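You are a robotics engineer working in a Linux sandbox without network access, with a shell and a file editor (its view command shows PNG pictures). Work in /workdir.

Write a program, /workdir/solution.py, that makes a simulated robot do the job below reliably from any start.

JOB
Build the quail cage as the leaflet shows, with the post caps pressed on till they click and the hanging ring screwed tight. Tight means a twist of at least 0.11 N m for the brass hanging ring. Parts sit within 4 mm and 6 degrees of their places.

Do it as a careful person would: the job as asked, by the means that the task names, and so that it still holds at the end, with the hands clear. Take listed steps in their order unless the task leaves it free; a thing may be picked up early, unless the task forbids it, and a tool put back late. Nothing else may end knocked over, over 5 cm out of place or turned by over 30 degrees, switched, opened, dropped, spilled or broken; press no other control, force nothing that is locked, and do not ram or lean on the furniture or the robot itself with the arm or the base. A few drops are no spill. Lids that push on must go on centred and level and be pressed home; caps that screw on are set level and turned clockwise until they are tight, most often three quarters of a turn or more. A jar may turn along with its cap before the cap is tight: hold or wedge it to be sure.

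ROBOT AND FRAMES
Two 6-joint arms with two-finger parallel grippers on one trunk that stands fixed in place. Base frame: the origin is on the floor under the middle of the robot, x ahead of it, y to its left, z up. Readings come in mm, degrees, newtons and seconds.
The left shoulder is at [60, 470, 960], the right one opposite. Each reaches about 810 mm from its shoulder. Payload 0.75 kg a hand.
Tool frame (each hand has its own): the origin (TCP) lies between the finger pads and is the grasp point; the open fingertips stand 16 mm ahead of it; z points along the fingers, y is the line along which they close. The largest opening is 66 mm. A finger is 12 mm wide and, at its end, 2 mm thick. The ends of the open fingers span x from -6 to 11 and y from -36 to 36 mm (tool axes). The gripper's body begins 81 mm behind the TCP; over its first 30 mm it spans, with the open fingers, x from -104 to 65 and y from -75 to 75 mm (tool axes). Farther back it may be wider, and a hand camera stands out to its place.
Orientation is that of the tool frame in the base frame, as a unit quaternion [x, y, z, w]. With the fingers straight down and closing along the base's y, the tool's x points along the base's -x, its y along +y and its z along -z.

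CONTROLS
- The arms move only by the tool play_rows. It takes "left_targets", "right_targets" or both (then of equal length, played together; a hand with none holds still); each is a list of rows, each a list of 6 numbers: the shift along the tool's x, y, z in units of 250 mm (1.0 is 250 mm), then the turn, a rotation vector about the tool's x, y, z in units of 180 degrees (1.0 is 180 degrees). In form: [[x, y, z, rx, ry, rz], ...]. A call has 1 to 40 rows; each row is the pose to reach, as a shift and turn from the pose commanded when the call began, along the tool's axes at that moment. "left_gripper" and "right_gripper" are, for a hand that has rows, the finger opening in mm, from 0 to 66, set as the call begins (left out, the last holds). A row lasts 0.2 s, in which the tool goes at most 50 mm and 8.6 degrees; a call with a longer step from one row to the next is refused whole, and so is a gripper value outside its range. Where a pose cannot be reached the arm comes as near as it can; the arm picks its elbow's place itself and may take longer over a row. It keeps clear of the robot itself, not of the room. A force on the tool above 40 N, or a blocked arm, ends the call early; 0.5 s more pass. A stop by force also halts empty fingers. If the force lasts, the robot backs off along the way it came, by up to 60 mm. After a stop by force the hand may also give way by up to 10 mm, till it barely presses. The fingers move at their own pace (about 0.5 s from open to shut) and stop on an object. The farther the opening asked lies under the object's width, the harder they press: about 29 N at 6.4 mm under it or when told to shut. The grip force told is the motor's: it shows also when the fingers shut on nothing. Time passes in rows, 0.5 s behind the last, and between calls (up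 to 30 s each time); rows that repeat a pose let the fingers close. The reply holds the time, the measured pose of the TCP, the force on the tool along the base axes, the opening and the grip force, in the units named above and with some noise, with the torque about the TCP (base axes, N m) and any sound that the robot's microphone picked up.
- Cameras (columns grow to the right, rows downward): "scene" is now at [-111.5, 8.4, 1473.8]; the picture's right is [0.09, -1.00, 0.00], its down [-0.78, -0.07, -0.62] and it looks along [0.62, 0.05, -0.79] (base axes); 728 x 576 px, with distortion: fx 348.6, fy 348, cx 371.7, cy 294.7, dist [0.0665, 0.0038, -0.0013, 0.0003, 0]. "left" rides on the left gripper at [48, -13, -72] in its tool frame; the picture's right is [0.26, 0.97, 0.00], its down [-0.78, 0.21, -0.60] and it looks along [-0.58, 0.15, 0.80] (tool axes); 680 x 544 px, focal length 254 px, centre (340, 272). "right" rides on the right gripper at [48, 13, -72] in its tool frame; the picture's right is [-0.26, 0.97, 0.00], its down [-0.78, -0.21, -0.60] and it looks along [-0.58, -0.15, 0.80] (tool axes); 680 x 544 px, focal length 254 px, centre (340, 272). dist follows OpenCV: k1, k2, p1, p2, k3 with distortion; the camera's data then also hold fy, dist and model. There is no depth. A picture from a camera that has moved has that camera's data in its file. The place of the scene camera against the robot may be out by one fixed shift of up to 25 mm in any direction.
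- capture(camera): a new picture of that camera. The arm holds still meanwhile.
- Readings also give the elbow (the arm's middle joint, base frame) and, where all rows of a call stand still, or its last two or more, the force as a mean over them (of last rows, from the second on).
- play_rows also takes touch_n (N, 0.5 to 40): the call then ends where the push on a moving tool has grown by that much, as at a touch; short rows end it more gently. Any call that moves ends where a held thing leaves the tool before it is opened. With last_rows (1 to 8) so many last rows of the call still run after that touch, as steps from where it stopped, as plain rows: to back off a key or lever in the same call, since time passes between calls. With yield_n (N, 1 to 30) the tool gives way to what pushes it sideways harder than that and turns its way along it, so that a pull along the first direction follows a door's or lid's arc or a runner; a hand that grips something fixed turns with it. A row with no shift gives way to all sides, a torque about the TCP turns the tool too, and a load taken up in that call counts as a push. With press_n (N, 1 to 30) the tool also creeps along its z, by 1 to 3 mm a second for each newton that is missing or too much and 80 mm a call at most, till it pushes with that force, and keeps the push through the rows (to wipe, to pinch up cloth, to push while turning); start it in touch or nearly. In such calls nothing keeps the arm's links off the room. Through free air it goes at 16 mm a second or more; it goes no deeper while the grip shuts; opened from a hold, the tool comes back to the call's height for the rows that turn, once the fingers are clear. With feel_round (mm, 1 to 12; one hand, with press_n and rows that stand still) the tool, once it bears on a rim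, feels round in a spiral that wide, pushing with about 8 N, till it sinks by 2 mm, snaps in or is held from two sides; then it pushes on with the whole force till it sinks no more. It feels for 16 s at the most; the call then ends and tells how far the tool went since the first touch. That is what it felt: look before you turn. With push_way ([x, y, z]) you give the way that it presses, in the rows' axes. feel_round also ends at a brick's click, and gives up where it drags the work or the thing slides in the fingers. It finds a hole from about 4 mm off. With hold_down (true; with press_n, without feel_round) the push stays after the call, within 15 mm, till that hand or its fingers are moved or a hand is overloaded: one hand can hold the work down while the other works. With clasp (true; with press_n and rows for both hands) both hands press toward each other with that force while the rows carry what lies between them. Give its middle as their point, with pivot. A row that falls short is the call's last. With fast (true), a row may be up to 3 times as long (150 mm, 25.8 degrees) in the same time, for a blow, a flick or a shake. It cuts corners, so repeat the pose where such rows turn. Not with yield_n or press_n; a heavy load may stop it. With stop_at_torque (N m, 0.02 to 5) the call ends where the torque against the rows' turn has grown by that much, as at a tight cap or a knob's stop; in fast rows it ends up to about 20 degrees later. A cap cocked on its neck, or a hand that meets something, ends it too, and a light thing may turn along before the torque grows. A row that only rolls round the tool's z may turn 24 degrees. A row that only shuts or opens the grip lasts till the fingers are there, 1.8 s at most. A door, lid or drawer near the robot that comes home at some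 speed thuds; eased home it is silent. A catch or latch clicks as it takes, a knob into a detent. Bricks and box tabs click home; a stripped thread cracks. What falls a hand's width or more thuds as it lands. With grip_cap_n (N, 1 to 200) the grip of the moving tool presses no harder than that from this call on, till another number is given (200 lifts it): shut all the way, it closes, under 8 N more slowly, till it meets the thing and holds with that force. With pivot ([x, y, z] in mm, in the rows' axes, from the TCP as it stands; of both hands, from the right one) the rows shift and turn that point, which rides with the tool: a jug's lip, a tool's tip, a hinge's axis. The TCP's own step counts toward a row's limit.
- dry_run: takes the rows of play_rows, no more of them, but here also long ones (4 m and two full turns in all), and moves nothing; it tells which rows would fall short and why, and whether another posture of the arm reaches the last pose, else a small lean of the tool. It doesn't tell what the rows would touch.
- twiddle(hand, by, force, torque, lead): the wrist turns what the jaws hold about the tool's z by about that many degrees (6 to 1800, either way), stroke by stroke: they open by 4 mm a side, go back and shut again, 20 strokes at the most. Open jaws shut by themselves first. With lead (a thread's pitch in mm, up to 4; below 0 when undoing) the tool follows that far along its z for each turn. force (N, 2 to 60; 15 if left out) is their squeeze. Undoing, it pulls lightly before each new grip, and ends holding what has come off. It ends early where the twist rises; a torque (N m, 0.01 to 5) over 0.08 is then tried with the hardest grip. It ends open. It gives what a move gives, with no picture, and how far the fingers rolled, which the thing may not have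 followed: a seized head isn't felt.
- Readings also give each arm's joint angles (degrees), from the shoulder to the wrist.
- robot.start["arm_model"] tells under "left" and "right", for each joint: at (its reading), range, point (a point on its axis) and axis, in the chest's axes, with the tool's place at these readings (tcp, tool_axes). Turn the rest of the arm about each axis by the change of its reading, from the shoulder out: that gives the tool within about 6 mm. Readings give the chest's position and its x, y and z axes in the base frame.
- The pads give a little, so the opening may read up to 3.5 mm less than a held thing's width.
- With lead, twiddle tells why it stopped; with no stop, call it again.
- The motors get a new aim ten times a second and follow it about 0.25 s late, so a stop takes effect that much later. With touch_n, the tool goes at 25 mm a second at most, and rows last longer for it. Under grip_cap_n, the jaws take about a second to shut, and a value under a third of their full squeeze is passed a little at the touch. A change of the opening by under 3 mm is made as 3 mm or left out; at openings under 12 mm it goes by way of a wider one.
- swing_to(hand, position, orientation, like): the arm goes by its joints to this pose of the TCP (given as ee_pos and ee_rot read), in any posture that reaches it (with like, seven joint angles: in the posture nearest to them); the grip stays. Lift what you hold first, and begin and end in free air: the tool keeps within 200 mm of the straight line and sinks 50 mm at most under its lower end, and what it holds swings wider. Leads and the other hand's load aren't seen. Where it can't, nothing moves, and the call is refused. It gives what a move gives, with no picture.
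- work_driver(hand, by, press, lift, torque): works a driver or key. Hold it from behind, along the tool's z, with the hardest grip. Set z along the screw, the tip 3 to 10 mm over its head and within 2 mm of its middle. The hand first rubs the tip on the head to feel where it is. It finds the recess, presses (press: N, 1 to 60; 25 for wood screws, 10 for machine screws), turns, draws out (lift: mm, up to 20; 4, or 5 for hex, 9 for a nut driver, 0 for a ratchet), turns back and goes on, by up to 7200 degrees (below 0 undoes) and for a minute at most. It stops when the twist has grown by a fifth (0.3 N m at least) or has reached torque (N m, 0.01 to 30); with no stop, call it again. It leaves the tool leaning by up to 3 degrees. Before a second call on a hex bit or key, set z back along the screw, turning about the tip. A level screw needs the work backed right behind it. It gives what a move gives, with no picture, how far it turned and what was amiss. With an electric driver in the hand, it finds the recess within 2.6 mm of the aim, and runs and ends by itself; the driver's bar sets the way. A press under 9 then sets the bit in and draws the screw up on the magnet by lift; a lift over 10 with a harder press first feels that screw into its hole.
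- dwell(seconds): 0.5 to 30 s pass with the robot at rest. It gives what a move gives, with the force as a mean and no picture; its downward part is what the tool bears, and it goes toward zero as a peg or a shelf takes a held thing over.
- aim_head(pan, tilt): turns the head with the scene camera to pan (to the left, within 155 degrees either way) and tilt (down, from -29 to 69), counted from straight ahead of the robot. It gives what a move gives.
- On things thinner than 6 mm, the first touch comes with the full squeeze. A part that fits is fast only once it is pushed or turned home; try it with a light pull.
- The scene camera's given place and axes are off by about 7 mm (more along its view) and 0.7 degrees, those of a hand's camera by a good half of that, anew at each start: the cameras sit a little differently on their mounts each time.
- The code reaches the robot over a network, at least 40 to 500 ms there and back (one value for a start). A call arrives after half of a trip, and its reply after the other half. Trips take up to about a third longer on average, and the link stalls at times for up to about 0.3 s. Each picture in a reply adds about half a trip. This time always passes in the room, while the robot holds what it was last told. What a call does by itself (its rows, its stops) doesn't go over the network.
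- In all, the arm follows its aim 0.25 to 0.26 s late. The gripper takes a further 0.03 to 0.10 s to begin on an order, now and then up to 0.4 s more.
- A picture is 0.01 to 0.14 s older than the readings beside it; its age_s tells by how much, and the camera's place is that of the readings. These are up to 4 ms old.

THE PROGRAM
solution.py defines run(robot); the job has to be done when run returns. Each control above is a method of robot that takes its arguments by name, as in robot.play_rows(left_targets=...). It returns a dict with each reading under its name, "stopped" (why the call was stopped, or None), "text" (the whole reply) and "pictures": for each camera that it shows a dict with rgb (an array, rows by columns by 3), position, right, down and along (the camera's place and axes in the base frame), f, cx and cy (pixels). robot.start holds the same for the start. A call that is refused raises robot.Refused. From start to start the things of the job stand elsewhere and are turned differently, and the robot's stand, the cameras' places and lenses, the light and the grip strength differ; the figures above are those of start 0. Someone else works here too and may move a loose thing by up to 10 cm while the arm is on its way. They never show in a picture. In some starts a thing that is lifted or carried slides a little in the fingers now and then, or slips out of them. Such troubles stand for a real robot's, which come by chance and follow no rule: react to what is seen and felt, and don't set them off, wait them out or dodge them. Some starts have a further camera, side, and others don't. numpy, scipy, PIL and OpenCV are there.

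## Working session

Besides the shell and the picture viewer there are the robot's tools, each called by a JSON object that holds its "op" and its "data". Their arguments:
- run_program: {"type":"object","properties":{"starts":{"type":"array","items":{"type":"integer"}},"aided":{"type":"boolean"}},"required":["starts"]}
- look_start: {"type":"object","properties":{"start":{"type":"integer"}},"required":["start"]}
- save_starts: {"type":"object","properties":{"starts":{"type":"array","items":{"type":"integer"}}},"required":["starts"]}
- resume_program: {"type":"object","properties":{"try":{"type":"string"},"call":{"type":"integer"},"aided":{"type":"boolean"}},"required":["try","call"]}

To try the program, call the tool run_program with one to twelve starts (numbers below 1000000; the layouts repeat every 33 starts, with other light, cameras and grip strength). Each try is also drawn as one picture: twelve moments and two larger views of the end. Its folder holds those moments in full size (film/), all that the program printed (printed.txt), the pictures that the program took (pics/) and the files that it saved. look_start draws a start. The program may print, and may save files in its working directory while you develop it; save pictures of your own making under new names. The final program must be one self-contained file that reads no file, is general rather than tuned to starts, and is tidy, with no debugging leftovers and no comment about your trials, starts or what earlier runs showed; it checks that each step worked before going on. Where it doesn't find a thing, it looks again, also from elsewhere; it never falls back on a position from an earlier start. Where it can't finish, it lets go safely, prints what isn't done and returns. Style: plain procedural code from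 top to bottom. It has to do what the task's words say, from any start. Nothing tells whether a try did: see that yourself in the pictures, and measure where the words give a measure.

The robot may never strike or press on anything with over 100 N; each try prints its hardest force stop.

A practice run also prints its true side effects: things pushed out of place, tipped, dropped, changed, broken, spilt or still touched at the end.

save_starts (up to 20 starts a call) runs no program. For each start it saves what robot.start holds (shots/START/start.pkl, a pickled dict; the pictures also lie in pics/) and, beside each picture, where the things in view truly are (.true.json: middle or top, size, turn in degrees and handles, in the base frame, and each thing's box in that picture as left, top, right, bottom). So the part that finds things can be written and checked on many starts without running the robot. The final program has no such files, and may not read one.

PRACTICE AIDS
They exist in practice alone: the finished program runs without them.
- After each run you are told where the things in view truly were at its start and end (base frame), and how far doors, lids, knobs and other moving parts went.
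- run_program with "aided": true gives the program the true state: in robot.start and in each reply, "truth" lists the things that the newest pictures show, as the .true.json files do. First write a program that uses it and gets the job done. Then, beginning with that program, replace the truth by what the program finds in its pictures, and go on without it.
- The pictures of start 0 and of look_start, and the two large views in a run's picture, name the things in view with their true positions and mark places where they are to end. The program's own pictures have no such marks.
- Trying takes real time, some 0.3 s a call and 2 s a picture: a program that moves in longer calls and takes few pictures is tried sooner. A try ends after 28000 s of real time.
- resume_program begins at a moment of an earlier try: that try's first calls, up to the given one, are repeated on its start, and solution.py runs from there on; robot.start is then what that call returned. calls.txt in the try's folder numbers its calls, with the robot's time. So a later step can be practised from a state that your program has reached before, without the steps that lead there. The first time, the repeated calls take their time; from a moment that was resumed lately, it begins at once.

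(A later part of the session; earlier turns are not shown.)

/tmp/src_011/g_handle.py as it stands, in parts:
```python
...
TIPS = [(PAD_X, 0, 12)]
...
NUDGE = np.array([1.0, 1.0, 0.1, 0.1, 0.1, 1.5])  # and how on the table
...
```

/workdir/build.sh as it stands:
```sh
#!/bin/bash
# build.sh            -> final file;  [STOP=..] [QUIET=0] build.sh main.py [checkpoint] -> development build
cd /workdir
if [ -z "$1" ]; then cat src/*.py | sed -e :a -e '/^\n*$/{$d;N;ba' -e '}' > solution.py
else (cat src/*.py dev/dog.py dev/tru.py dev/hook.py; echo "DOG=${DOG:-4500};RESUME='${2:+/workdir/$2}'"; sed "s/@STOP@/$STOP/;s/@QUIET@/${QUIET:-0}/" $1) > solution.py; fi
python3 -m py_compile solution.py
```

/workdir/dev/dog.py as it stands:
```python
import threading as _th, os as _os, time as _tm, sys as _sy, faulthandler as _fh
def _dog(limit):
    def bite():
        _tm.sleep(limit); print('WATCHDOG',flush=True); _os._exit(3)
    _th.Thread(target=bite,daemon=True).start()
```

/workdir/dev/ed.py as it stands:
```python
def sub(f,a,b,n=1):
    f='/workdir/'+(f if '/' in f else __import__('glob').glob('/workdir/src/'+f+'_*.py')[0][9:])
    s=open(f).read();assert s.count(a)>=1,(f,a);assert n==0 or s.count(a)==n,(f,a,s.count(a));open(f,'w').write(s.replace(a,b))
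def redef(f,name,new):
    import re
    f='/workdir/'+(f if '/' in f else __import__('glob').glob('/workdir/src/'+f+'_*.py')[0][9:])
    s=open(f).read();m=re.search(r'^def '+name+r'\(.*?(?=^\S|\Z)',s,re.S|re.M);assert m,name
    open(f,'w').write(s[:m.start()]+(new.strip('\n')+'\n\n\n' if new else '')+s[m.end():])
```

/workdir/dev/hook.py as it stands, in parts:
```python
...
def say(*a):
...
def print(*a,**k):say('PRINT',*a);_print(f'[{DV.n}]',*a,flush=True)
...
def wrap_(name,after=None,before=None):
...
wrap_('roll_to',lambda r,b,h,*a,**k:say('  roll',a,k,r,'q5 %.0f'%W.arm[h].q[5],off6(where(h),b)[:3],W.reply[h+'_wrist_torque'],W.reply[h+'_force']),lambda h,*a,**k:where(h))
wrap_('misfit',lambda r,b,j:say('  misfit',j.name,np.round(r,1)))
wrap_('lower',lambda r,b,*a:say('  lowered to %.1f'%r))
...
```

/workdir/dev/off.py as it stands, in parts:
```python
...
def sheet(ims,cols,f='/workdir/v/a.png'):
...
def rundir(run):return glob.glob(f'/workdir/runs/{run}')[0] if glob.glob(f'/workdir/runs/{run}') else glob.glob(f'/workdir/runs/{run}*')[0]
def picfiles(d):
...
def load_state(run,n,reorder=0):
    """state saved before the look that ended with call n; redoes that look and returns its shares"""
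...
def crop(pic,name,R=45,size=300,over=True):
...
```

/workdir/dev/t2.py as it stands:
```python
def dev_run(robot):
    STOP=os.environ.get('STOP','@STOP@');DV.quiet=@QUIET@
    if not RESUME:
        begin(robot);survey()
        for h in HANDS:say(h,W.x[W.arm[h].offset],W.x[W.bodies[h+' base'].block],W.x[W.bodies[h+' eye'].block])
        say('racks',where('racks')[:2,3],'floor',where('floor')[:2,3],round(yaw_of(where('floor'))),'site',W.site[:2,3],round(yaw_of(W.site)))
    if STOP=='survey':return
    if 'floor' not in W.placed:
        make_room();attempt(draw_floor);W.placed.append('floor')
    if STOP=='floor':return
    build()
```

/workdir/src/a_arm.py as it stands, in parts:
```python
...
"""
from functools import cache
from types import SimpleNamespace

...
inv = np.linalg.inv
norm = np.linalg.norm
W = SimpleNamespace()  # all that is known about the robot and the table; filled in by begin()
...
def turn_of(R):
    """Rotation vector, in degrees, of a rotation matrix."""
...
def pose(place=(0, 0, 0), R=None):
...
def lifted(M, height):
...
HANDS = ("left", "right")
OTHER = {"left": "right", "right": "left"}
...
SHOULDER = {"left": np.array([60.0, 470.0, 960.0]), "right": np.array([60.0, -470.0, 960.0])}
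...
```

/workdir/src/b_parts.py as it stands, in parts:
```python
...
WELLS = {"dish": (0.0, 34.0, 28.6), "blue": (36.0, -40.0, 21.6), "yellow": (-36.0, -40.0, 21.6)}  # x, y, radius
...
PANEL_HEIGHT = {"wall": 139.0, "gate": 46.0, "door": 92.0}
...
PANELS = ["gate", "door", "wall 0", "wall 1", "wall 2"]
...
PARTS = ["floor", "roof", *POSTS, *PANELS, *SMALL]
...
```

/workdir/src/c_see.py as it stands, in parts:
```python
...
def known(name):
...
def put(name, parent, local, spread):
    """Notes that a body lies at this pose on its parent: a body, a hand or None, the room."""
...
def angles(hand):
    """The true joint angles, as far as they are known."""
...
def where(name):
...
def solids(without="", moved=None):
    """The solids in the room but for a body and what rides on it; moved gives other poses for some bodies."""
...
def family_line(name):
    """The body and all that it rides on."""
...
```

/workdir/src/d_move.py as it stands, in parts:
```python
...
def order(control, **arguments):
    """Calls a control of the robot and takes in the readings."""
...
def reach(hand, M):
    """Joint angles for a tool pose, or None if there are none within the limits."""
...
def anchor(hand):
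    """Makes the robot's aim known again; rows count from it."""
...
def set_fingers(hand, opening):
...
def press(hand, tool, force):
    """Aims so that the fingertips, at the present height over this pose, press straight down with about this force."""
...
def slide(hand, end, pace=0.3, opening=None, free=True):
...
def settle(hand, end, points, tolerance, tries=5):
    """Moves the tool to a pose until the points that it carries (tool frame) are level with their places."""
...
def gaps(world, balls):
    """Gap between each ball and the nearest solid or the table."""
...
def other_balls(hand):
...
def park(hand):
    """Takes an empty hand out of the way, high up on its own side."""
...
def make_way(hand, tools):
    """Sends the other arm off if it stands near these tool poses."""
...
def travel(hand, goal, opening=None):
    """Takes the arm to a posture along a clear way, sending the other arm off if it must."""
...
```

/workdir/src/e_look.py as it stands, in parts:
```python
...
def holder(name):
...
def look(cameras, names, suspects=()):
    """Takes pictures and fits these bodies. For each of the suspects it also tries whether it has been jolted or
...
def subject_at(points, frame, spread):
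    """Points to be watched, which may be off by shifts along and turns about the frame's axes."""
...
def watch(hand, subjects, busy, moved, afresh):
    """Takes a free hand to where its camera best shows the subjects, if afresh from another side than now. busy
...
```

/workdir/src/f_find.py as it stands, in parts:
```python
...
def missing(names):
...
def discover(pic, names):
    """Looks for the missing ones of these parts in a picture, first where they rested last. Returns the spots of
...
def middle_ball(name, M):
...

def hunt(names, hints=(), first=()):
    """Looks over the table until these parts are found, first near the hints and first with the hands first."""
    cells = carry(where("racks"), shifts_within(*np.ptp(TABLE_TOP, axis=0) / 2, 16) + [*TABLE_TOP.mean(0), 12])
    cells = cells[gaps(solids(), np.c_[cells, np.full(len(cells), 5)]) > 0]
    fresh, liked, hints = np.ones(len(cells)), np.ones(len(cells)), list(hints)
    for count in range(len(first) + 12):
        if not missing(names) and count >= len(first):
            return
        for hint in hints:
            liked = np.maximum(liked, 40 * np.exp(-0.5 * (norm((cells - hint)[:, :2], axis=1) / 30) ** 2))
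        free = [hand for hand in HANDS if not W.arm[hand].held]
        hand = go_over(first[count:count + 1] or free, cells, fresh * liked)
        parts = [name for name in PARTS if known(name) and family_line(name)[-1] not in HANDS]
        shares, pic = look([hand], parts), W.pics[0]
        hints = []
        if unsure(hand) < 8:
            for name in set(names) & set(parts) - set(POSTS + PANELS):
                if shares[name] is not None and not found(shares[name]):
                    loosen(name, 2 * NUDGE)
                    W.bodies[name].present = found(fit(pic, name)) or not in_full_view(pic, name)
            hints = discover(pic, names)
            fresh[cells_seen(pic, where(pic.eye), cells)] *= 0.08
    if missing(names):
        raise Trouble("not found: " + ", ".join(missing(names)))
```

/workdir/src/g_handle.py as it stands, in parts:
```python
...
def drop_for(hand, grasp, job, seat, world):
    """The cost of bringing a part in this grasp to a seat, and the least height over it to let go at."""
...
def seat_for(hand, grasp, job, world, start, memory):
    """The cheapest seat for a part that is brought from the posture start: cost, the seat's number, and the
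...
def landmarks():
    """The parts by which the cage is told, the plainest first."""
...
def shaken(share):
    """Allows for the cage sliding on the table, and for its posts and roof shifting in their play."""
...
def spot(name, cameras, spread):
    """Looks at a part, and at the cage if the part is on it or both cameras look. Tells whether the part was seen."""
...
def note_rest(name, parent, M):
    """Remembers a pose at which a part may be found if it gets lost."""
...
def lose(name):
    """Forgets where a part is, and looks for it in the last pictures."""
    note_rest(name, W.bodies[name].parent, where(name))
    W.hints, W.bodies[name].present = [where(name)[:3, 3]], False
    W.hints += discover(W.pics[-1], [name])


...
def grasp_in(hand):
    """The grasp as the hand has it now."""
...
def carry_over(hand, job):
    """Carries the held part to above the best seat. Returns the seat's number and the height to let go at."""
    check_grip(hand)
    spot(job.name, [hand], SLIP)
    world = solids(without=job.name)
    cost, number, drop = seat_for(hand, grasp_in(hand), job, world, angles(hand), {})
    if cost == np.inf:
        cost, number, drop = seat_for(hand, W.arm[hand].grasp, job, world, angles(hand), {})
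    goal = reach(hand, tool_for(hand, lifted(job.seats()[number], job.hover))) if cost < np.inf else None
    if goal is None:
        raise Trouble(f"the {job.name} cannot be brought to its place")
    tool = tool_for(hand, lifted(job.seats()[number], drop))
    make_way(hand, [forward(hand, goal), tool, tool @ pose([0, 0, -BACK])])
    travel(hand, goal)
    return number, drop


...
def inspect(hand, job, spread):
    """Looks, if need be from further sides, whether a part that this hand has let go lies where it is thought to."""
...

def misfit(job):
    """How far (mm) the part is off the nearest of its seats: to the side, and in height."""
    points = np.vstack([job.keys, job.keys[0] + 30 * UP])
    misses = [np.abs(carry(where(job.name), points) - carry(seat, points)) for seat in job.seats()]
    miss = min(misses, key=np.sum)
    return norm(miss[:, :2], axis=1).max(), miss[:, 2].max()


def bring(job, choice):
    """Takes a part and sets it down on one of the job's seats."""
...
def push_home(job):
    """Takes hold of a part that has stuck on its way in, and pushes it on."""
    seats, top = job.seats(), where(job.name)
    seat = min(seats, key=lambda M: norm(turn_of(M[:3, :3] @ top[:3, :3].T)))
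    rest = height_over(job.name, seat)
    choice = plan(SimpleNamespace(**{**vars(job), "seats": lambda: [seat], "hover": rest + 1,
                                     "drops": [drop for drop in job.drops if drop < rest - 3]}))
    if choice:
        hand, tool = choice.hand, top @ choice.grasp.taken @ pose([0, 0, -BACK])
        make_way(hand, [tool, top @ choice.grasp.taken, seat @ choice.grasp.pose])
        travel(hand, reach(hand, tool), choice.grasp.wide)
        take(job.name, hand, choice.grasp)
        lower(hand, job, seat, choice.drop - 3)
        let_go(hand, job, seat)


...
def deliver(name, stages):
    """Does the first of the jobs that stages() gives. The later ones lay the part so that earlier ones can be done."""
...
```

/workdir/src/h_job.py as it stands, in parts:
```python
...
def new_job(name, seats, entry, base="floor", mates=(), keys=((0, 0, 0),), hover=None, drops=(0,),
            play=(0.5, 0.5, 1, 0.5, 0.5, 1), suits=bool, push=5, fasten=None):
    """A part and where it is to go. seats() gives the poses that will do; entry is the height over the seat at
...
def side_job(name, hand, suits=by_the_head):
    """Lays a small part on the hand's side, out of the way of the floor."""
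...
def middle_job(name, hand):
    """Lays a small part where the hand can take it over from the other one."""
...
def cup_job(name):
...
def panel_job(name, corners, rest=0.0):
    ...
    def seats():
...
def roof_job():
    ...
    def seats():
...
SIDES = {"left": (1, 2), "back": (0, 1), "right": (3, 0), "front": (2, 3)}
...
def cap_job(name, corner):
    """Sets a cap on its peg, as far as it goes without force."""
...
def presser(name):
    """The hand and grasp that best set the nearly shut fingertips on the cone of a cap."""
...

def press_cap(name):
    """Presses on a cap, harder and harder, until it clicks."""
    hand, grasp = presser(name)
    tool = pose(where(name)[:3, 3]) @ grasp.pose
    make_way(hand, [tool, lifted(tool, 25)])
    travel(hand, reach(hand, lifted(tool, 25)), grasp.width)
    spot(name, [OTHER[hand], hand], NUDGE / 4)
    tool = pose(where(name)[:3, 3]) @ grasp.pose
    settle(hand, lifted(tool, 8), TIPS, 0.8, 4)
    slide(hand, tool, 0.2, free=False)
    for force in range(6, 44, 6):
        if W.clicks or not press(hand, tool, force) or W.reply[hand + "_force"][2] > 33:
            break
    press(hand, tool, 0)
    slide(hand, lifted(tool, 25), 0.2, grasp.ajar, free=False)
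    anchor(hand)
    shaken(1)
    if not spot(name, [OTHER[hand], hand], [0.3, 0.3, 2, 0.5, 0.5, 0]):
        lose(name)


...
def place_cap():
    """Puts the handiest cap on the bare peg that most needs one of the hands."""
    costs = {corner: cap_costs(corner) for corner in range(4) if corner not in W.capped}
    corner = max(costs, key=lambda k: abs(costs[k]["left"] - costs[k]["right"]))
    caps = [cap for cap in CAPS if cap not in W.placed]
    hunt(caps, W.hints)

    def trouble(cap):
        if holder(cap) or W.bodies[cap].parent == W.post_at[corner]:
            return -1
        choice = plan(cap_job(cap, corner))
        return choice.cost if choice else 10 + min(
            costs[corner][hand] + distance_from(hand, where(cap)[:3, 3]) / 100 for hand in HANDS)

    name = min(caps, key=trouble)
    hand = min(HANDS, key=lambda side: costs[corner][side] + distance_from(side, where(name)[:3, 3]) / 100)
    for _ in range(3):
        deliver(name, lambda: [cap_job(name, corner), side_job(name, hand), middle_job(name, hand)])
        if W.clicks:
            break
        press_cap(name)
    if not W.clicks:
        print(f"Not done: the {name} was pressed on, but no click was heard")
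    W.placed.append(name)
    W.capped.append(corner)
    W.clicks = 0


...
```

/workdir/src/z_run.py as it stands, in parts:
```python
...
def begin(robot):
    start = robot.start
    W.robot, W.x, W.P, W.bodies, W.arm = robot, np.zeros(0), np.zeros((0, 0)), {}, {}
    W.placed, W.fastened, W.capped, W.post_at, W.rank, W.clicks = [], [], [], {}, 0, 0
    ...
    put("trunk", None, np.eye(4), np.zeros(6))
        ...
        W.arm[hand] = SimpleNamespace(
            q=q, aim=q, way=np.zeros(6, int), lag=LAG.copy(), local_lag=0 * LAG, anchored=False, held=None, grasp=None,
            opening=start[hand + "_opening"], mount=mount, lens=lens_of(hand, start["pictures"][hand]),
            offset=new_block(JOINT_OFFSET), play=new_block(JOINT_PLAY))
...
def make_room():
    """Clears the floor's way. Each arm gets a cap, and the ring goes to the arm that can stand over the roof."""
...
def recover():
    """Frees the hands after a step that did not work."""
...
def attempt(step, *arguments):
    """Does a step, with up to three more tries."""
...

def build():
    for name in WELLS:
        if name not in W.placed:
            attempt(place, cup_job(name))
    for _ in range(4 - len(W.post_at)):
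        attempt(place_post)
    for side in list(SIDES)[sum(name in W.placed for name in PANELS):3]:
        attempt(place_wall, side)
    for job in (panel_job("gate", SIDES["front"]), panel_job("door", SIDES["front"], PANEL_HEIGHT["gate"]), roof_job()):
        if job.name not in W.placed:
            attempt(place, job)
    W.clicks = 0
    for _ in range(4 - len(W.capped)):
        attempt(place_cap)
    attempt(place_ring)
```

View /workdir/v/a.png

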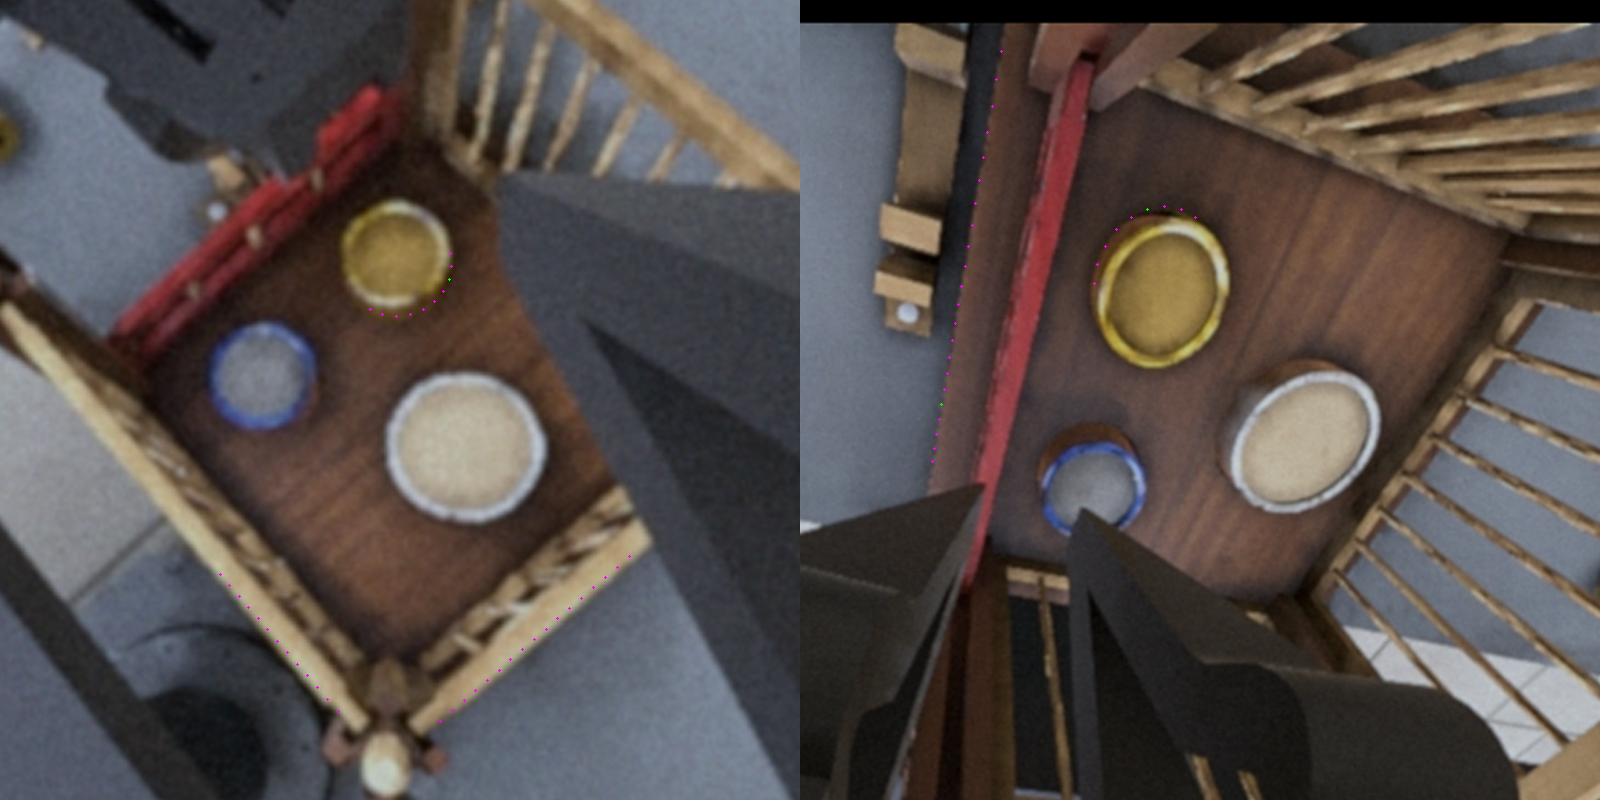

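```bash
cd /workdir; ls runs | tr '\n' ' '; echo; for d in runs/00* runs/01[0-3]*; do grep -al "left the tool" $d/printed.txt $d/log.txt 2>/dev/null; done | head; python3 dev/lg.py 014_start9 101 160 m | grep -v "^[0-9]* \(plan\|misfit\)" | cut -c1-135| sed -n 14,48p; cat runs/014_start12/printed.txt | tail -5 | cut -c1-300; ls runs/014_start12 | grep -v "^o_\|^st_\|^ck_"
```

```text
002_start1 004_start0 005_start0 006_start2 006_start25 006_start30 007_start2 008_start0 009_start0 009_start10 009_start19 009_start2 009_start27 009_start6 010_start0 010_start19 010_start2 010_start6 011_start0 011_start10 011_start19 011_start2 011_start6 012_start14 012_start2 012_start22 012_start31 012_start6 013_start2 014_start0 014_start12 014_start15 014_start18 014_start2 014_start21 014_start25 014_start4 014_start7 014_start9 015_start7 
112 l f=57 | F[10.3 9.6]
113 MOVED cage floor [396.0, 91.0, 748.0] -86.0 [356.0, 87.0, 748.0] -88.0
113 l [316.2 92.1 768.5] err [2.9 2.6 -2.9 0.3 0.1 0.9] F [9.6, -10.2, -2.8] c
114 l f=54 | F[10.4 9.2]
115 MOVED cage floor [356.0, 87.0, 748.0] -88.0 [339.0, 86.0, 748.0] -89.0
115 l [300. 90.5 768.5] err [2.1 2.8 -2.9 0.4 0.3 1.] F [11.4, -12.3, -3.1] c
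116 l f=55 | F[10.5 8.4]
117 fingers 41.8 41.8 0.0
118 l [299.7 89.6 814.1] err [-0.2 0.9 -0.4 -0.1 0.1 -0.3] F [-2.1, 1.6, -7.8] 
119 l f=56 | F[10.3 10. ]
119 CK place dish
120 l [287. -71.5 810.4] err [1.6 1.6 -2.3 0.4 0.2 -0.2] F [-8.5, 18.8, 1.5] 
121 r [448.6 -45.2 953.] err [1.1 1.2 -0.8 0.1 -0.1 0.2] F [-12.0, -10.1, -0.9] 
122 l f=70 dish=75 | F[10.2 9.9] dish[-0.8 -0.6 0.1]t0/0.1
123 l [288.4 -74.9 788.] err [-0.4 -0.5 0.1 -0.1 0.2 0.3] F [-7.5, 17.2, 3.1] 
124 l f=100 dish=71 | F[10.2 10.6] dish[-0.2 -0.9 0.1]t0/0.2
125 l [289.3 -75.7 782.1] err [0.7 -0.6 0.9 -0.3 -0.2 0.1] F [-5.5, 11.7, 2.6] 
126 l [290.2 -79. 766.5] err [-0.1 0.2 -0.8 0.3 0. -0.1] F [-7.3, 17.4, 2.6] 
127 fingers 0 54.2 29.6
128 STOPPED play_rows stopped in row 7 (left hand): the held thing left the tool; the commanded pose is now the measured one
128 PRINT Trying again: the left arm was stopped: stopped in row 7 (left hand): the held thing left the tool; the commanded pose is now
129 fingers 14.0 14.1 0.0
130 anchor left [0. 0.39 0.01 -0.03 0.01 0.]
131 l [243.5 -52.8 897.9] err [-0.5 -0.1 0.3 -0. -0.2 0.] F [5.7, -16.6, -0.4] 
132 l f=78 roof=84 p0=20 cap0=100 cap2=96 cap3=71
132 discover left dish[289. -77. 733.] scans
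133 l [286.9 -68.5 810.5] err [2.1 1.7 -2. -0.2 0.2 0.3] F [-8.7, 18.0, 1.0] 
134 l f=71 dish=81 | F[11.6 9.5] dish[-1.8 0. 0.5]t0/0.2
135 l [287.8 -72.7 788.] err [1.8 -2.6 1.1 -0.5 -0.1 0.1] F [-8.2, 16.9, 1.4] 
136 l f=100 dish=58 | F[11.6 9.7] dish[-1.7 -0.1 0.5]t0/0.1
137 l [288.2 -73.9 782.2] err [1. -2.3 3.5 -0.6 -0.1 -0.] F [-1.0, 4.2, 3.8] 
138 l [288.2 -73.9 782.2] err [-0.4 -0.7 0.7 0. -0.1 -0.] F [1.7, -3.3, 3.4] 
139 l [289.1 -77.1 766.5] err [-0.8 1.2 0.2 0.6 0.1 -0.] F [-7.7, 17.0, 3.8] 
140 l [289.1 -77.1 766.5] err [-0.5 -0.1 1.2 -0.1 -0.1 -0.1] F [9.1, -20.1, -5.7] 
141 fingers 0 54.4 30.2
[32] Trying again: the left arm was stopped: stopped in row 18 (left hand): the held thing left the tool; the commanded pose is now the measured one
[142] Trying again: no grasp brings the blue to its place
[142] Trying again: no grasp brings the blue to its place
[142] Trying again: no grasp brings the blue to its place
[142] END Trouble('no grasp brings the blue to its place')
calls.txt
film
film.png
log.pkl
log.txt
pics
printed.txt
solution.py
```

```bash
cd /workdir; cat > /tmp/e.py <<'E'
exec(open('dev/ed.py').read())
sub('g','''    world = solids(without=job.name)
    cost, number, drop = seat_for(hand, grasp_in(hand), job, world, angles(hand), {})
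''','''    world, (aside, height) = solids(without=job.name), misfit(job)
    if job.mates and aside < 8 and height < job.entry:
        return nearest_seat(job), drop_for(hand, grasp_in(hand), job, job.seats()[nearest_seat(job)], world)[1]
    cost, number, drop = seat_for(hand, grasp_in(hand), job, world, angles(hand), {})
''')
sub('g','''def misfit(job):''','''def nearest_seat(job):
    return np.argmin([norm(turn_of(seat[:3, :3] @ where(job.name)[:3, :3].T)) for seat in job.seats()])


def misfit(job):''')
sub('g','''    seats, top = job.seats(), where(job.name)
    seat = min(seats, key=lambda M: norm(turn_of(M[:3, :3] @ top[:3, :3].T)))
''','''    seat, top = job.seats()[nearest_seat(job)], where(job.name)
''')
sub('g','''    note_rest(name, W.bodies[name].parent, where(name))
    local = inv(where(hand)) @ where(name)
''','''    note_rest(name, W.bodies[name].parent, where(name))
    arm.home, local = W.rests[name][0], inv(where(hand)) @ where(name)
''')
sub('z','held=None, grasp=None,\n            opening','held=None, grasp=None,\n            home=None, opening')
s=open('src/z_run.py').read()
s=s[:s.index('def build():')]+'''def build():
    """The steps of the leaflet, in its order."""
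    for name in WELLS:
        if name not in W.placed:
            attempt(place, cup_job(name))
    for _ in range(4 - len(W.post_at)):
        attempt(place_post)
    for side in list(SIDES)[sum(name in W.placed for name in PANELS):3]:
        attempt(place_wall, side)
    for job in (panel_job("gate", SIDES["front"]), panel_job("door", SIDES["front"], PANEL_HEIGHT["gate"]), roof_job()):
        if job.name not in W.placed:
            attempt(place, job)
    W.clicks = 0
    for _ in range(4 - len(W.capped)):
        attempt(place_cap)
    attempt(place_ring)


def put_back(hand):
    """Sets what a hand still holds down where it was taken from, unless it is already on its way into the cage."""
    arm = W.arm[hand]
    parent, local = arm.home
    if arm.held and gaps(solids(without=hand), middle_ball(arm.held, where(arm.held)))[0] > 0:
        bring(new_job(arm.held, lambda: [where(parent) @ local], 25 if parent else 0, base=parent, hover=45), None)


def withdraw(hand):
    """Lets go of all that a hand holds, and takes it clear of the cage."""
    if W.arm[hand].held:
        with suppress(Trouble):
            recover()
            put_back(hand)
    for _ in range(3):
        with suppress(Trouble):
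            if W.arm[hand].held:
                set_fingers(hand, min(W.arm[hand].opening + 13, 66))
                W.bodies[W.arm[hand].held].present, W.arm[hand].held = False, None
            recover()
            return park(hand)
    print(f"Not done: the {hand} hand could not be taken clear")


def run(robot):
    begin(robot)
    try:
        attempt(survey)
        make_room()
        attempt(draw_floor)
        W.placed.append("floor")
        build()
    except Trouble as trouble:
        print(f"Stopped, as {trouble}. Not done:", ", ".join(name for name in PARTS if name not in W.placed))
    for hand in sorted(HANDS, key=lambda side: not W.arm[side].held):
        withdraw(hand)
'''
open('src/z_run.py','w').write(s)
sub('a','from functools import cache\n','from contextlib import suppress\nfrom functools import cache\n')
s=open('dev/t2.py').read()
s=s.replace("    build()","""    for a in W.arm.values():a.home=getattr(a,'home',None)
    try:build()
    except Trouble as t:print('STOPPED AS',t);say(traceback.format_exc())
    for hand in sorted(HANDS, key=lambda side: not W.arm[side].held):withdraw(hand)""")
open('dev/t2.py','w').write(s)
s=open('dev/hook.py').read()
s=s.replace("wrap_('misfit',lambda r,b,j:say('  misfit',j.name,np.round(r,1)))","wrap_('sits',lambda r,b,j:j.mates and not holder(j.name) and misfit(j)[0]<60 and say('  sits',j.name,r,np.round(misfit(j),1)))\nwrap_('go_on',lambda r,b,*a:say('  go_on %.1f'%r))")
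open('dev/hook.py','w').write(s)
E
python3 /tmp/e.py; DOG=4000 ./build.sh dev/t2.py runs/014_start7/ck_676.pkl
```

```text
(no output)
```

{"op": "resume_program", "data": {"try": "014_start7", "call": 676, "aided": true}}

```text
start 7: the program ran to its end; ended at 1678 s after 324 calls; force stops 0; side effects: none; picture: runs/016_start7/film.png
truly, at the start (base frame, mm): cage floor middle [613.0, 96.0, 748.0], turned 109.0 degrees; yellow seed cup middle [355.0, 68.0, 749.0], turned 24.0 degrees; blue grit cup middle [377.0, 490.0, 749.0], turned 118.0 degrees; white sand dish middle [348.0, -128.0, 749.0], turned -36.0 degrees; grooved corner post middle [445.0, -90.0, 828.0], turned -90.0 degrees; grooved corner post middle [510.0, -90.0, 828.0], turned -90.0 degrees; grooved corner post middle [575.0, -90.0, 828.0], turned -90.0 degrees; grooved corner post middle [640.0, -90.0, 828.0], turned -90.0 degrees; red feeding gate middle [410.0, 350.0, 762.0], turned -90.0 degrees; teal cage door middle [470.0, 350.0, 785.0], turned -90.0 degrees; barred wall panel middle [530.0, 350.0, 808.0], turned -90.0 degrees; barred wall panel middle [590.0, 350.0, 808.0], turned -90.0 degrees; barred wall panel middle [650.0, 350.0, 808.0], turned -90.0 degrees; domed cage roof middle [715.0, -297.0, 775.0], turned 107.0 degrees; brass post cap middle [408.0, 143.0, 744.0], turned -9.0 degrees; brass post cap middle [556.0, -219.0, 744.0], turned -58.0 degrees
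truly, at the end (base frame, mm): cage floor middle [391.0, 90.0, 748.0], turned 87.0 degrees; yellow seed cup middle [430.0, 51.0, 765.0], turned 36.0 degrees; white sand dish middle [356.0, 91.0, 765.0], turned 51.0 degrees; grooved corner post middle [480.0, 170.0, 839.0], turned -93.0 degrees; grooved corner post middle [310.0, 179.0, 839.0], turned -3.0 degrees; grooved corner post middle [471.0, 1.0, 839.0], turned -3.0 degrees; grooved corner post middle [302.0, 9.0, 839.0], turned -93.0 degrees; red feeding gate middle [476.0, 86.0, 786.0], turned -93.0 degrees; teal cage door middle [476.0, 86.0, 855.0], turned -93.0 degrees; barred wall panel middle [395.0, 175.0, 832.0], turned 177.0 degrees; barred wall panel middle [306.0, 95.0, 832.0], turned -93.0 degrees; domed cage roof middle [390.0, 90.0, 945.0], turned 177.0 degrees; brass post cap middle [480.0, 170.0, 929.0], turned 136.0 degrees; brass post cap middle [310.0, 179.0, 929.0], turned -134.0 degrees; brass post cap middle [302.0, 9.0, 929.0], turned -38.0 degrees; brass post cap middle [471.0, 1.0, 929.0], turned -100.0 degrees
[918] Trying again: not found: cap 1
[945] Trying again: not found: cap 1
[972] Trying again: not found: cap 1
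[996] STOPPED AS not found: cap 1
[1000] FINISHED
```

```bash
cd /workdir; python3 dev/lg.py 016_start7 676 920 | grep -v "^[0-9]* \(plan\|misfit\)" | cut -c1-150| tail -n +12 | head -120
```

```text
706 try slid cap 2 [0.1 0.1 0.2 0.9 0.1 0.]
706 rl p0=92 p2=83 roof=63 f=62 cap2=81 dish:[0.4 -1.6 0. 0. -0. -0.2] blue:[0.5 -1.8 0. 0. -0. -0.2] yellow:[0.2 -1.8 0. 0. -0. -0.2] p 0:[0.5 -1.8 0
710 pressed 6 [0.1 -0.5 -0.4 0.1 -0.1 0.] [9.7, -7.7, 14.8] 13.5 clicks 0
711 pressed 12 [-0. -0.6 -0.6 0.1 -0.2 0.1] [7.5, -5.5, 17.1] 13.5 clicks 0
712 pressed 18 [0.1 -0.6 -0.9 0.1 -0.2 0.1] [2.9, -1.4, 18.3] 13.8 clicks 0
713 SOUND ['heard: snap']
713 pressed 24 [-0.5 0.1 -2.4 0.1 -0.1 0.1] [6.9, -5.3, 22.4] 14.3 clicks 1
714 pressed 0 [-0.2 -0.4 -2.3 0. -0.3 0.1] [4.9, -3.4, 12.6] 14.3 clicks 1
718 rl p0=92 p2=85 roof=67 f=63 cap2=70
718 sits cap 2 True [0.6 1.6]
718 CK place_cap
721 r cap3=90 | cap 3[ 4.1 0.4 -0. ]t86/86.2
723 r cap3=94 | cap 3[ 3.6 0.5 -0. ]t86/86.2
726 fingers 0 18.4 32.8
728 r cap3=92 cap 3:[-1. -1.2 2.5 -0.3 0. 0.3] | cap 3[ 3.8 0.5 -0.7]t85/85.9
733 try slid cap 3 [-0. -1.4 0.4 -0.1 -0.2 -0.]
733 try slid cap 3 [-0. -1.8 0.2 -2.6 -0.2 -0.]
733 lr p2=94 roof=85 f=38 cap3=91 cap 3:[-0.1 -1.6 -0.1 -0.2 -0.5 0.4]
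736 try slid cap 3 [-0.1 -0.9 -0.2 -0.3 -0.1 -0.]
736 lr p2=91 roof=88 f=62 cap3=91
743 lowered to -0.7
748 try slid cap 3 [0.1 1.9 -0.9 -2.4 0.3 -0.1]
748 lr p2=81 roof=90 f=98 cap3=65 p 1:[1.5 1.8 0. -0. 0. -0.4] p 3:[0.5 1.9 0. -0. 0. -0.3]
748 sits cap 3 True [2.6 0.8]
748 presser right 24
751 lr p2=81 roof=100 f=98 cap3=82
757 pressed 6 [-2.7 -2.5 -1.8 -0.9 0.6 0.3] [-11.4, -12.6, 1.6] 12.7 clicks 0
758 pressed 12 [-0.9 -1.1 -2.8 -0.4 0.1 0.2] [10.2, 10.2, 16.8] 13.5 clicks 0
759 pressed 18 [-1.3 -1.3 -3.2 -0.3 0.1 0.3] [10.5, 10.8, 19.7] 13.8 clicks 0
760 pressed 24 [-2.6 -2.9 -4.8 -0.8 0.5 0.4] [-2.6, -4.3, 15.7] 14.3 clicks 0
761 SOUND ['heard: snap']
761 pressed 30 [-2.4 -3.3 -6.5 -0.9 0.4 0.3] [10.9, 10.9, 28.0] 14.0 clicks 1
762 pressed 0 [-0.2 -1.8 -5.8 -0.2 -0.1 0.1] [8.7, 6.4, 12.0] 13.5 clicks 1
766 try slid cap 3 [1. -0.6 -0.3 0.1 0.7 0.]
766 lr p2=81 roof=100 f=100 cap3=57
766 sits cap 3 True [2.5 1.1]
766 CK place_cap
771 r cap0=94 | cap 0[ 4. -0. -0.1]t86/86.2
773 r cap0=95 | cap 0[ 3.9 0. -0.1]t86/86.2
779 fingers 0 20.0 33.0
781 r cap0=100 | cap 0[ 3.8 -0. 0. ]t87/87.2
785 try slid floor [-1.5 0.8 0. 0. -0. -0.2]
785 lr p0=65 p1=59 roof=56 f=81 cap0=97 yellow:[-1.6 0.7 0. 0. -0. -0.2] p 1:[-1.6 1.1 -0. 0.6 -0.1 1.2] p 2:[-1.7 0.4 0. 0. 0.2 0.] p 3:[-1.8 1.1 -0.
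788 lr p0=64 p1=73 roof=48 f=84 cap0=100
794 lowered to -0.2
799 lr p0=64 p1=80 roof=72 f=75 cap0=74
799 sits cap 0 True [1. 1.]
799 presser left 0
804 try slid floor [1. 0.4 -0. 0. 0. 0.4]
804 try slid cap 0 [-0. -0.1 -0.1 0.1 -0. 0.]
804 try slid cap 0 [0.4 0.4 -2.9 -1.6 1.7 -0.]
804 rl p1=8 roof=92 f=92 cap0=29 p 2:[1.7 1. 0. 0. -0. 0.4] p 3:[1.6 -0.2 -0. -0. -0. 0.4]
808 pressed 6 [-0.1 -0.7 -0.1 -0.1 0.1 -0.2] [-2.9, 1.9, 8.7] 13.2 clicks 0
809 pressed 12 [0.1 -0.9 -0.5 -0.2 -0. -0.2] [4.3, -4.2, 17.2] 13.5 clicks 0
810 SOUND ['heard: snap']
810 pressed 18 [-0.1 -0.2 -1.3 -0.1 0. -0.2] [2.3, -3.2, 16.0] 13.8 clicks 1
811 pressed 0 [-0.1 -0.2 -1.2 -0.1 0. -0.2] [-3.0, 4.2, 3.6] 14.0 clicks 1
815 try slid floor [-0.2 -0.8 -0. -0. 0. 0.]
815 try slid cap 0 [0. -0. -0. 0. -0. -0.]
815 try slid cap 0 [0.3 0.3 -2.9 -0.7 0.7 -0.]
815 rl p1=29 roof=79 f=95 cap0=27
815 discover left scans
817 r f=17 p2=74 gate=31
817 discover right scans
820 l f=37 p1=38 ring=51
820 discover left scans
823 r f=43 p2=80 gate=94 w0=93 ring=44
823 discover right scans
827 l ring=49
827 discover left scans
830 l f=32 roof=16 p0=60 p1=60 w1=81 cap2=79
830 discover left cap 0[312. 179. 914.] scans
830 sits cap 0 True [1.2 1.1]
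830 CK place_cap
832 r cap1=79 | cap 1[ 3.3 -0.3 0.1]t86/86.2
834 r cap1=78 | cap 1[ 3.2 -0.2 0.1]t86/86.2
837 fingers 0 20.0 33.0
839 r cap1=100 | cap 1[ 3.3 0.3 -0.3]t83/85.8
841 r cap1=100 | cap 1[ 3.9 0.1 -0.2]t83/86.0
845 lowered to -0.5
849 r cap1=82 | cap 1[ 3.4 -4.8 -0.3]t82/86.2
853 r cap1=78 cap 1:[1.1 3.4 0. -0. 0. -2.8] | cap 1[ 4.6 -0.6 -0.2]t82/86.2
855 r cap1=81 | cap 1[ 4.5 -0.7 -0.3]t82/86.2
858 fingers 0 20.2 33.0
860 r cap1=100 | cap 1[ 3.4 -0.4 0.2]t82/85.1
864 try slid cap 1 [0.3 -1.1 0.2 -2.3 -0.3 0.1]
864 lr p3=71 roof=85 f=55 cap1=78
867 try slid cap 1 [0.2 0. 0. 0.3 -0.2 0.]
867 lr p3=79 roof=88 f=49 cap1=82
872 lowered to 0.8
877 try slid cap 1 [-0. -0.1 -0.1 -0.2 -0.5 0.]
877 lr p3=100 roof=91 f=100 cap1=66 p 3:[0.5 -0.1 0.1 -0.5 0.2 -1.9] cap 1:[1.1 1.2 -0. -0.7 -0.3 -1.9]
877 sits cap 1 True [0.3 0.1]
877 presser left 0
881 try slid cap 1 [-0.1 0.3 -0.1 -0.2 -0.1 0.]
881 try slid cap 1 [-0.3 1. 16.8 -2.1 -0.6 -0.]
881 rl p1=83 p3=87 roof=71 f=83 cap1=14 p 1:[-0.7 -0.3 -0. 0.2 0.2 1.6] cap 1:[0.3 -2.2 -0.1 0.7 0.1 0.1]
884 pressed 6 [0.3 -0.5 0.6 -0.1 -0.2 0.2] [3.8, -7.5, 13.2] 12.7 clicks 0
885 pressed 12 [-0.1 0. 0.2 0. -0.1 0.2] [-3.7, 8.4, 9.2] 13.8 clicks 0
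886 pressed 18 [0. -0.2 0.1 -0. -0.2 0.2] [0.8, -0.7, 16.3] 13.8 clicks 0
887 SOUND ['heard: snap']
887 pressed 24 [0.2 0.4 -1.2 0. -0.1 0.3] [-2.8, 6.1, 14.8] 14.0 clicks 1
888 pressed 0 [0.1 0.1 -1.1 0. -0.2 0.3] [-4.0, 9.2, 2.8] 14.3 clicks 1
892 try slid cap 1 [-0. 0. 0. -0. -0. 0.]
892 try slid cap 1 [0.1 -0.2 -2.2 0. -0. 0.]
892 rl p1=70 p3=100 roof=79 f=90 cap1=18 p 3:[0.3 1.7 0. 0.3 0.1 -0.3]
892 discover left scans
894 r 
894 discover right scans
896 l f=9 ring=72
896 discover left scans
898 r f=31 roof=32 p0=52 p2=77 gate=41 door=80 cap2=69 cap3=52
898 discover right scans
901 l 
901 discover left scans
903 l f=17 ring=54
903 discover left scans
905 r 
905 discover right scans
907 l f=10 p0=78 gate=44 door=77 ring=70
```

```bash
cd /workdir; cat > /tmp/a.py <<'E'
exec(open('dev/off.py').read())
ims=[]
d=rundir('016_start7');F=picfiles(d);print(min(F),max(F),len(F))
for n,c in ((804,'cap 0'),(815,'cap 0'),(881,'cap 1'),(877,'cap 1')):
    r=load_state('016_start7',n);print(n,{k:s[c] for k,s in W.shares.items()})
    ims+=[crop(p,c,40,330) for p in W.pics]
sheet(ims,4)
E
python3 /tmp/a.py
```

```text
676 996 111
804 {'right': None, 'left': np.float64(0.2898550724637681)}
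815 {'right': None, 'left': np.float64(0.2676056338028169)}
881 {'right': None, 'left': np.float64(0.13636363636363635)}
877 {'left': np.float64(0.4), 'right': np.float64(0.66)}
```

View /workdir/v/a.png

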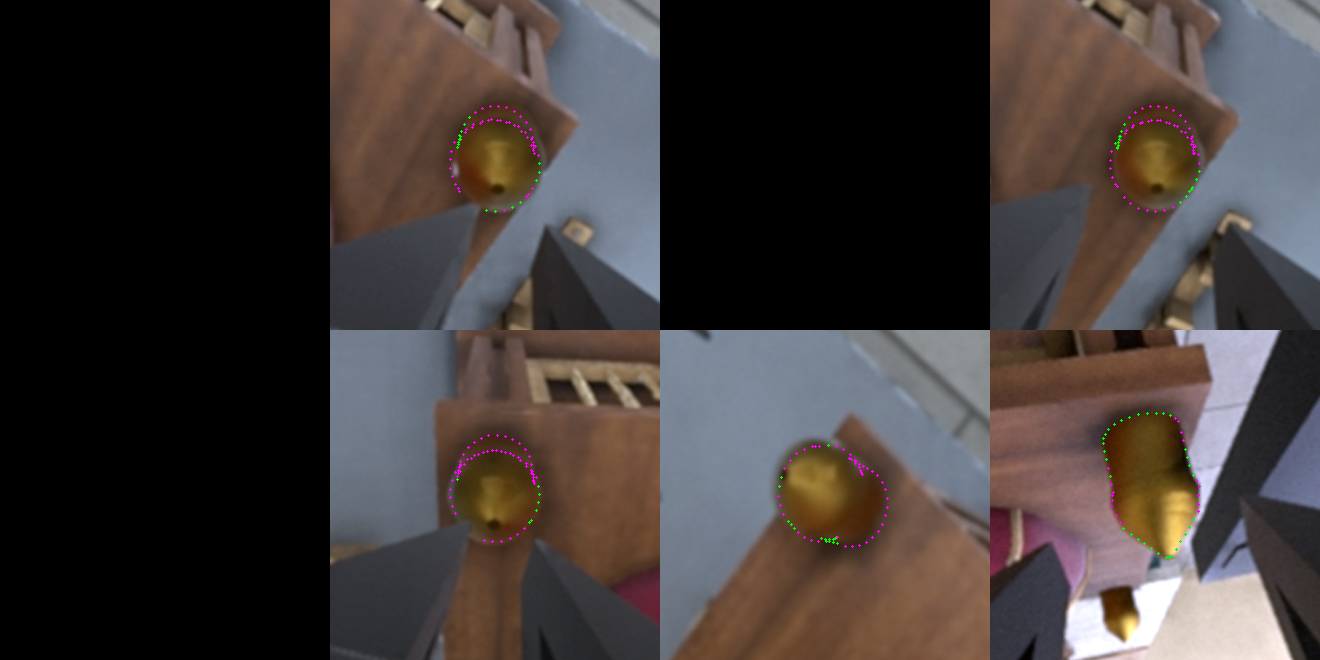

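```bash
cd /workdir; cat > /tmp/e.py <<'E'
exec(open('dev/ed.py').read())
redef('h','press_cap','''def press_cap(job):
    """Presses on a cap, harder and harder, until it clicks. From above it mirrors the wood, so the hand aims by the
    cage."""
    name = job.name
    hand, grasp = presser(name)
    tool = pose(where(name)[:3, 3]) @ grasp.pose
    make_way(hand, [tool, lifted(tool, 25)])
    travel(hand, reach(hand, lifted(tool, 25)), grasp.width)
    spot("roof", [OTHER[hand], hand], NUDGE / 4)
    tool = pose(where(name)[:3, 3]) @ grasp.pose
    settle(hand, lifted(tool, 8), TIPS, 0.8, 4)
    slide(hand, tool, 0.2, free=False)
    for force in range(6, 61, 6):
        if W.clicks or not press(hand, tool, force) or W.reply[hand + "_force"][2] > 36:
            break
    press(hand, tool, 0)
    slide(hand, lifted(tool, 25), 0.2, grasp.ajar, free=False)
    anchor(hand)
    shaken(1)
    if not W.clicks and not inspect(hand, job, [0.3, 0.3, 2, 0.5, 0.5, 0]):
        lose(name)
''')
sub('h','''        deliver(name, lambda: [cap_job(name, corner), side_job(name, hand), middle_job(name, hand)])
        if W.clicks:
            break
        press_cap(name)
''','''        if not W.clicks:
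            deliver(name, lambda: [cap_job(name, corner), side_job(name, hand), middle_job(name, hand)])
        if not W.clicks:
            press_cap(cap_job(name, corner))
''')
sub('f','''def hunt(names, hints=(), first=()):
    """Looks over the table until these parts are found, first near the hints and first with the hands first."""
''','''def revisit(name):
    """Looks for a lost part where it has rested on the cage, or was to rest."""
    for parent, local in W.rests.get(name, ()):
        if "floor" in family_line(parent) and not known(name):
            put(name, parent, local, np.ones(6))
            point = where(name)[:3, 3]
            hand = min(HANDS, key=lambda side: (bool(W.arm[side].held), norm(point - SHOULDER[side])))
            watch(hand, {name: subject_at([point], where(name), [2, 2, 4, 1, 1, 1])}, [other_balls(hand)], {}, True)
            W.bodies[name].present = False
            look([hand], landmarks(), ["floor"])
            discover(W.pics[0], [name])


def hunt(names, hints=(), first=()):
    """Looks over the table until these parts are found, first near the hints and first with the hands first."""
    for name in missing(names):
        revisit(name)
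''')
E
python3 /tmp/e.py; DOG=4000 ./build.sh dev/t2.py runs/016_start7/ck_830.pkl; ls runs/016_start7/ck*; sed -n '1,3p;$p' runs/016_start7/calls.txt
```

```text
runs/016_start7/ck_1000.pkl
runs/016_start7/ck_676.pkl
runs/016_start7/ck_718.pkl
runs/016_start7/ck_766.pkl
runs/016_start7/ck_830.pkl
1 1.5 s swing_to
2 4.6 s play_rows
3 5.5 s swing_to
1000 1677.7 s play_rows
```

```bash
cd /workdir; python3 - <<'E'
s=open('dev/t2.py').read()
s=s.replace("    try:build()","    try:attempt(place_ring) if STOP=='ring' else build()")
open('dev/t2.py','w').write(s)
E
STOP=ring DOG=4000 ./build.sh dev/t2.py runs/014_start7/ck_676.pkl
```

```text
(no output)
```

{"op": "resume_program", "data": {"try": "014_start7", "call": 676, "aided": true}}

```text
start 7: the program ran to its end; ended at 1088 s after 4 calls; force stops 0; side effects: none; picture: runs/017_start7/film.png
truly, at the start (base frame, mm): cage floor middle [613.0, 96.0, 748.0], turned 109.0 degrees; yellow seed cup middle [355.0, 68.0, 749.0], turned 24.0 degrees; blue grit cup middle [377.0, 490.0, 749.0], turned 118.0 degrees; white sand dish middle [348.0, -128.0, 749.0], turned -36.0 degrees; grooved corner post middle [445.0, -90.0, 828.0], turned -90.0 degrees; grooved corner post middle [510.0, -90.0, 828.0], turned -90.0 degrees; grooved corner post middle [575.0, -90.0, 828.0], turned -90.0 degrees; grooved corner post middle [640.0, -90.0, 828.0], turned -90.0 degrees; red feeding gate middle [410.0, 350.0, 762.0], turned -90.0 degrees; teal cage door middle [470.0, 350.0, 785.0], turned -90.0 degrees; barred wall panel middle [530.0, 350.0, 808.0], turned -90.0 degrees; barred wall panel middle [590.0, 350.0, 808.0], turned -90.0 degrees; barred wall panel middle [650.0, 350.0, 808.0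], turned -90.0 degrees; domed cage roof middle [715.0, -297.0, 775.0], turned 107.0 degrees; brass post cap middle [408.0, 143.0, 744.0], turned -9.0 degrees; brass post cap middle [556.0, -219.0, 744.0], turned -58.0 degrees
truly, at the end (base frame, mm): cage floor middle [391.0, 90.0, 748.0], turned 87.0 degrees; white sand dish middle [356.0, 91.0, 765.0], turned 51.0 degrees; grooved corner post middle [480.0, 171.0, 839.0], turned -93.0 degrees; grooved corner post middle [310.0, 179.0, 839.0], turned -3.0 degrees; grooved corner post middle [471.0, 1.0, 839.0], turned -3.0 degrees; grooved corner post middle [301.0, 9.0, 838.0], turned -93.0 degrees; barred wall panel middle [386.0, 5.0, 832.0], turned 177.0 degrees; barred wall panel middle [395.0, 175.0, 832.0], turned 177.0 degrees; barred wall panel middle [306.0, 95.0, 832.0], turned -93.0 degrees; domed cage roof middle [390.0, 90.0, 945.0], turned 177.0 degrees; brass post cap middle [430.0, 553.0, 744.0], turned 134.0 degrees; brass post cap middle [556.0, -219.0, 744.0], turned -58.0 degrees; brass post cap middle [320.0, -268.0, 744.0], turned 25.0 degrees; brass post cap middle [453.0, -217.0, 744.0], turned 63.0 degrees; brass hanging ring middle [700.0, 435.0, 742.0], turned 146.0 degrees
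[676] Trying again: no grasp brings the ring to its place
[677] Trying again: no grasp brings the ring to its place
[678] Trying again: no grasp brings the ring to its place
[678] STOPPED AS no grasp brings the ring to its place
[680] FINISHED
```

```bash
cd /workdir; python3 dev/lg.py 017_start7 676 1200 p | grep -v "^[0-9]* \(anchor\)" | cut -c1-190| head -120
```

```text
676 CK place_ring
676 plan ring None
676 plan ring None
676 plan ring None
676 plan ring None
676 PRINT Trying again: no grasp brings the ring to its place
677 plan ring None
677 plan ring None
677 plan ring None
677 plan ring None
677 PRINT Trying again: no grasp brings the ring to its place
678 plan ring None
678 plan ring None
678 plan ring None
678 plan ring None
678 PRINT Trying again: no grasp brings the ring to its place
678 plan ring None
678 plan ring None
678 plan ring None
678 plan ring None
678 PRINT STOPPED AS no grasp brings the ring to its place
678 Traceback (most recent call last):
680 PRINT FINISHED
680 CK end
```

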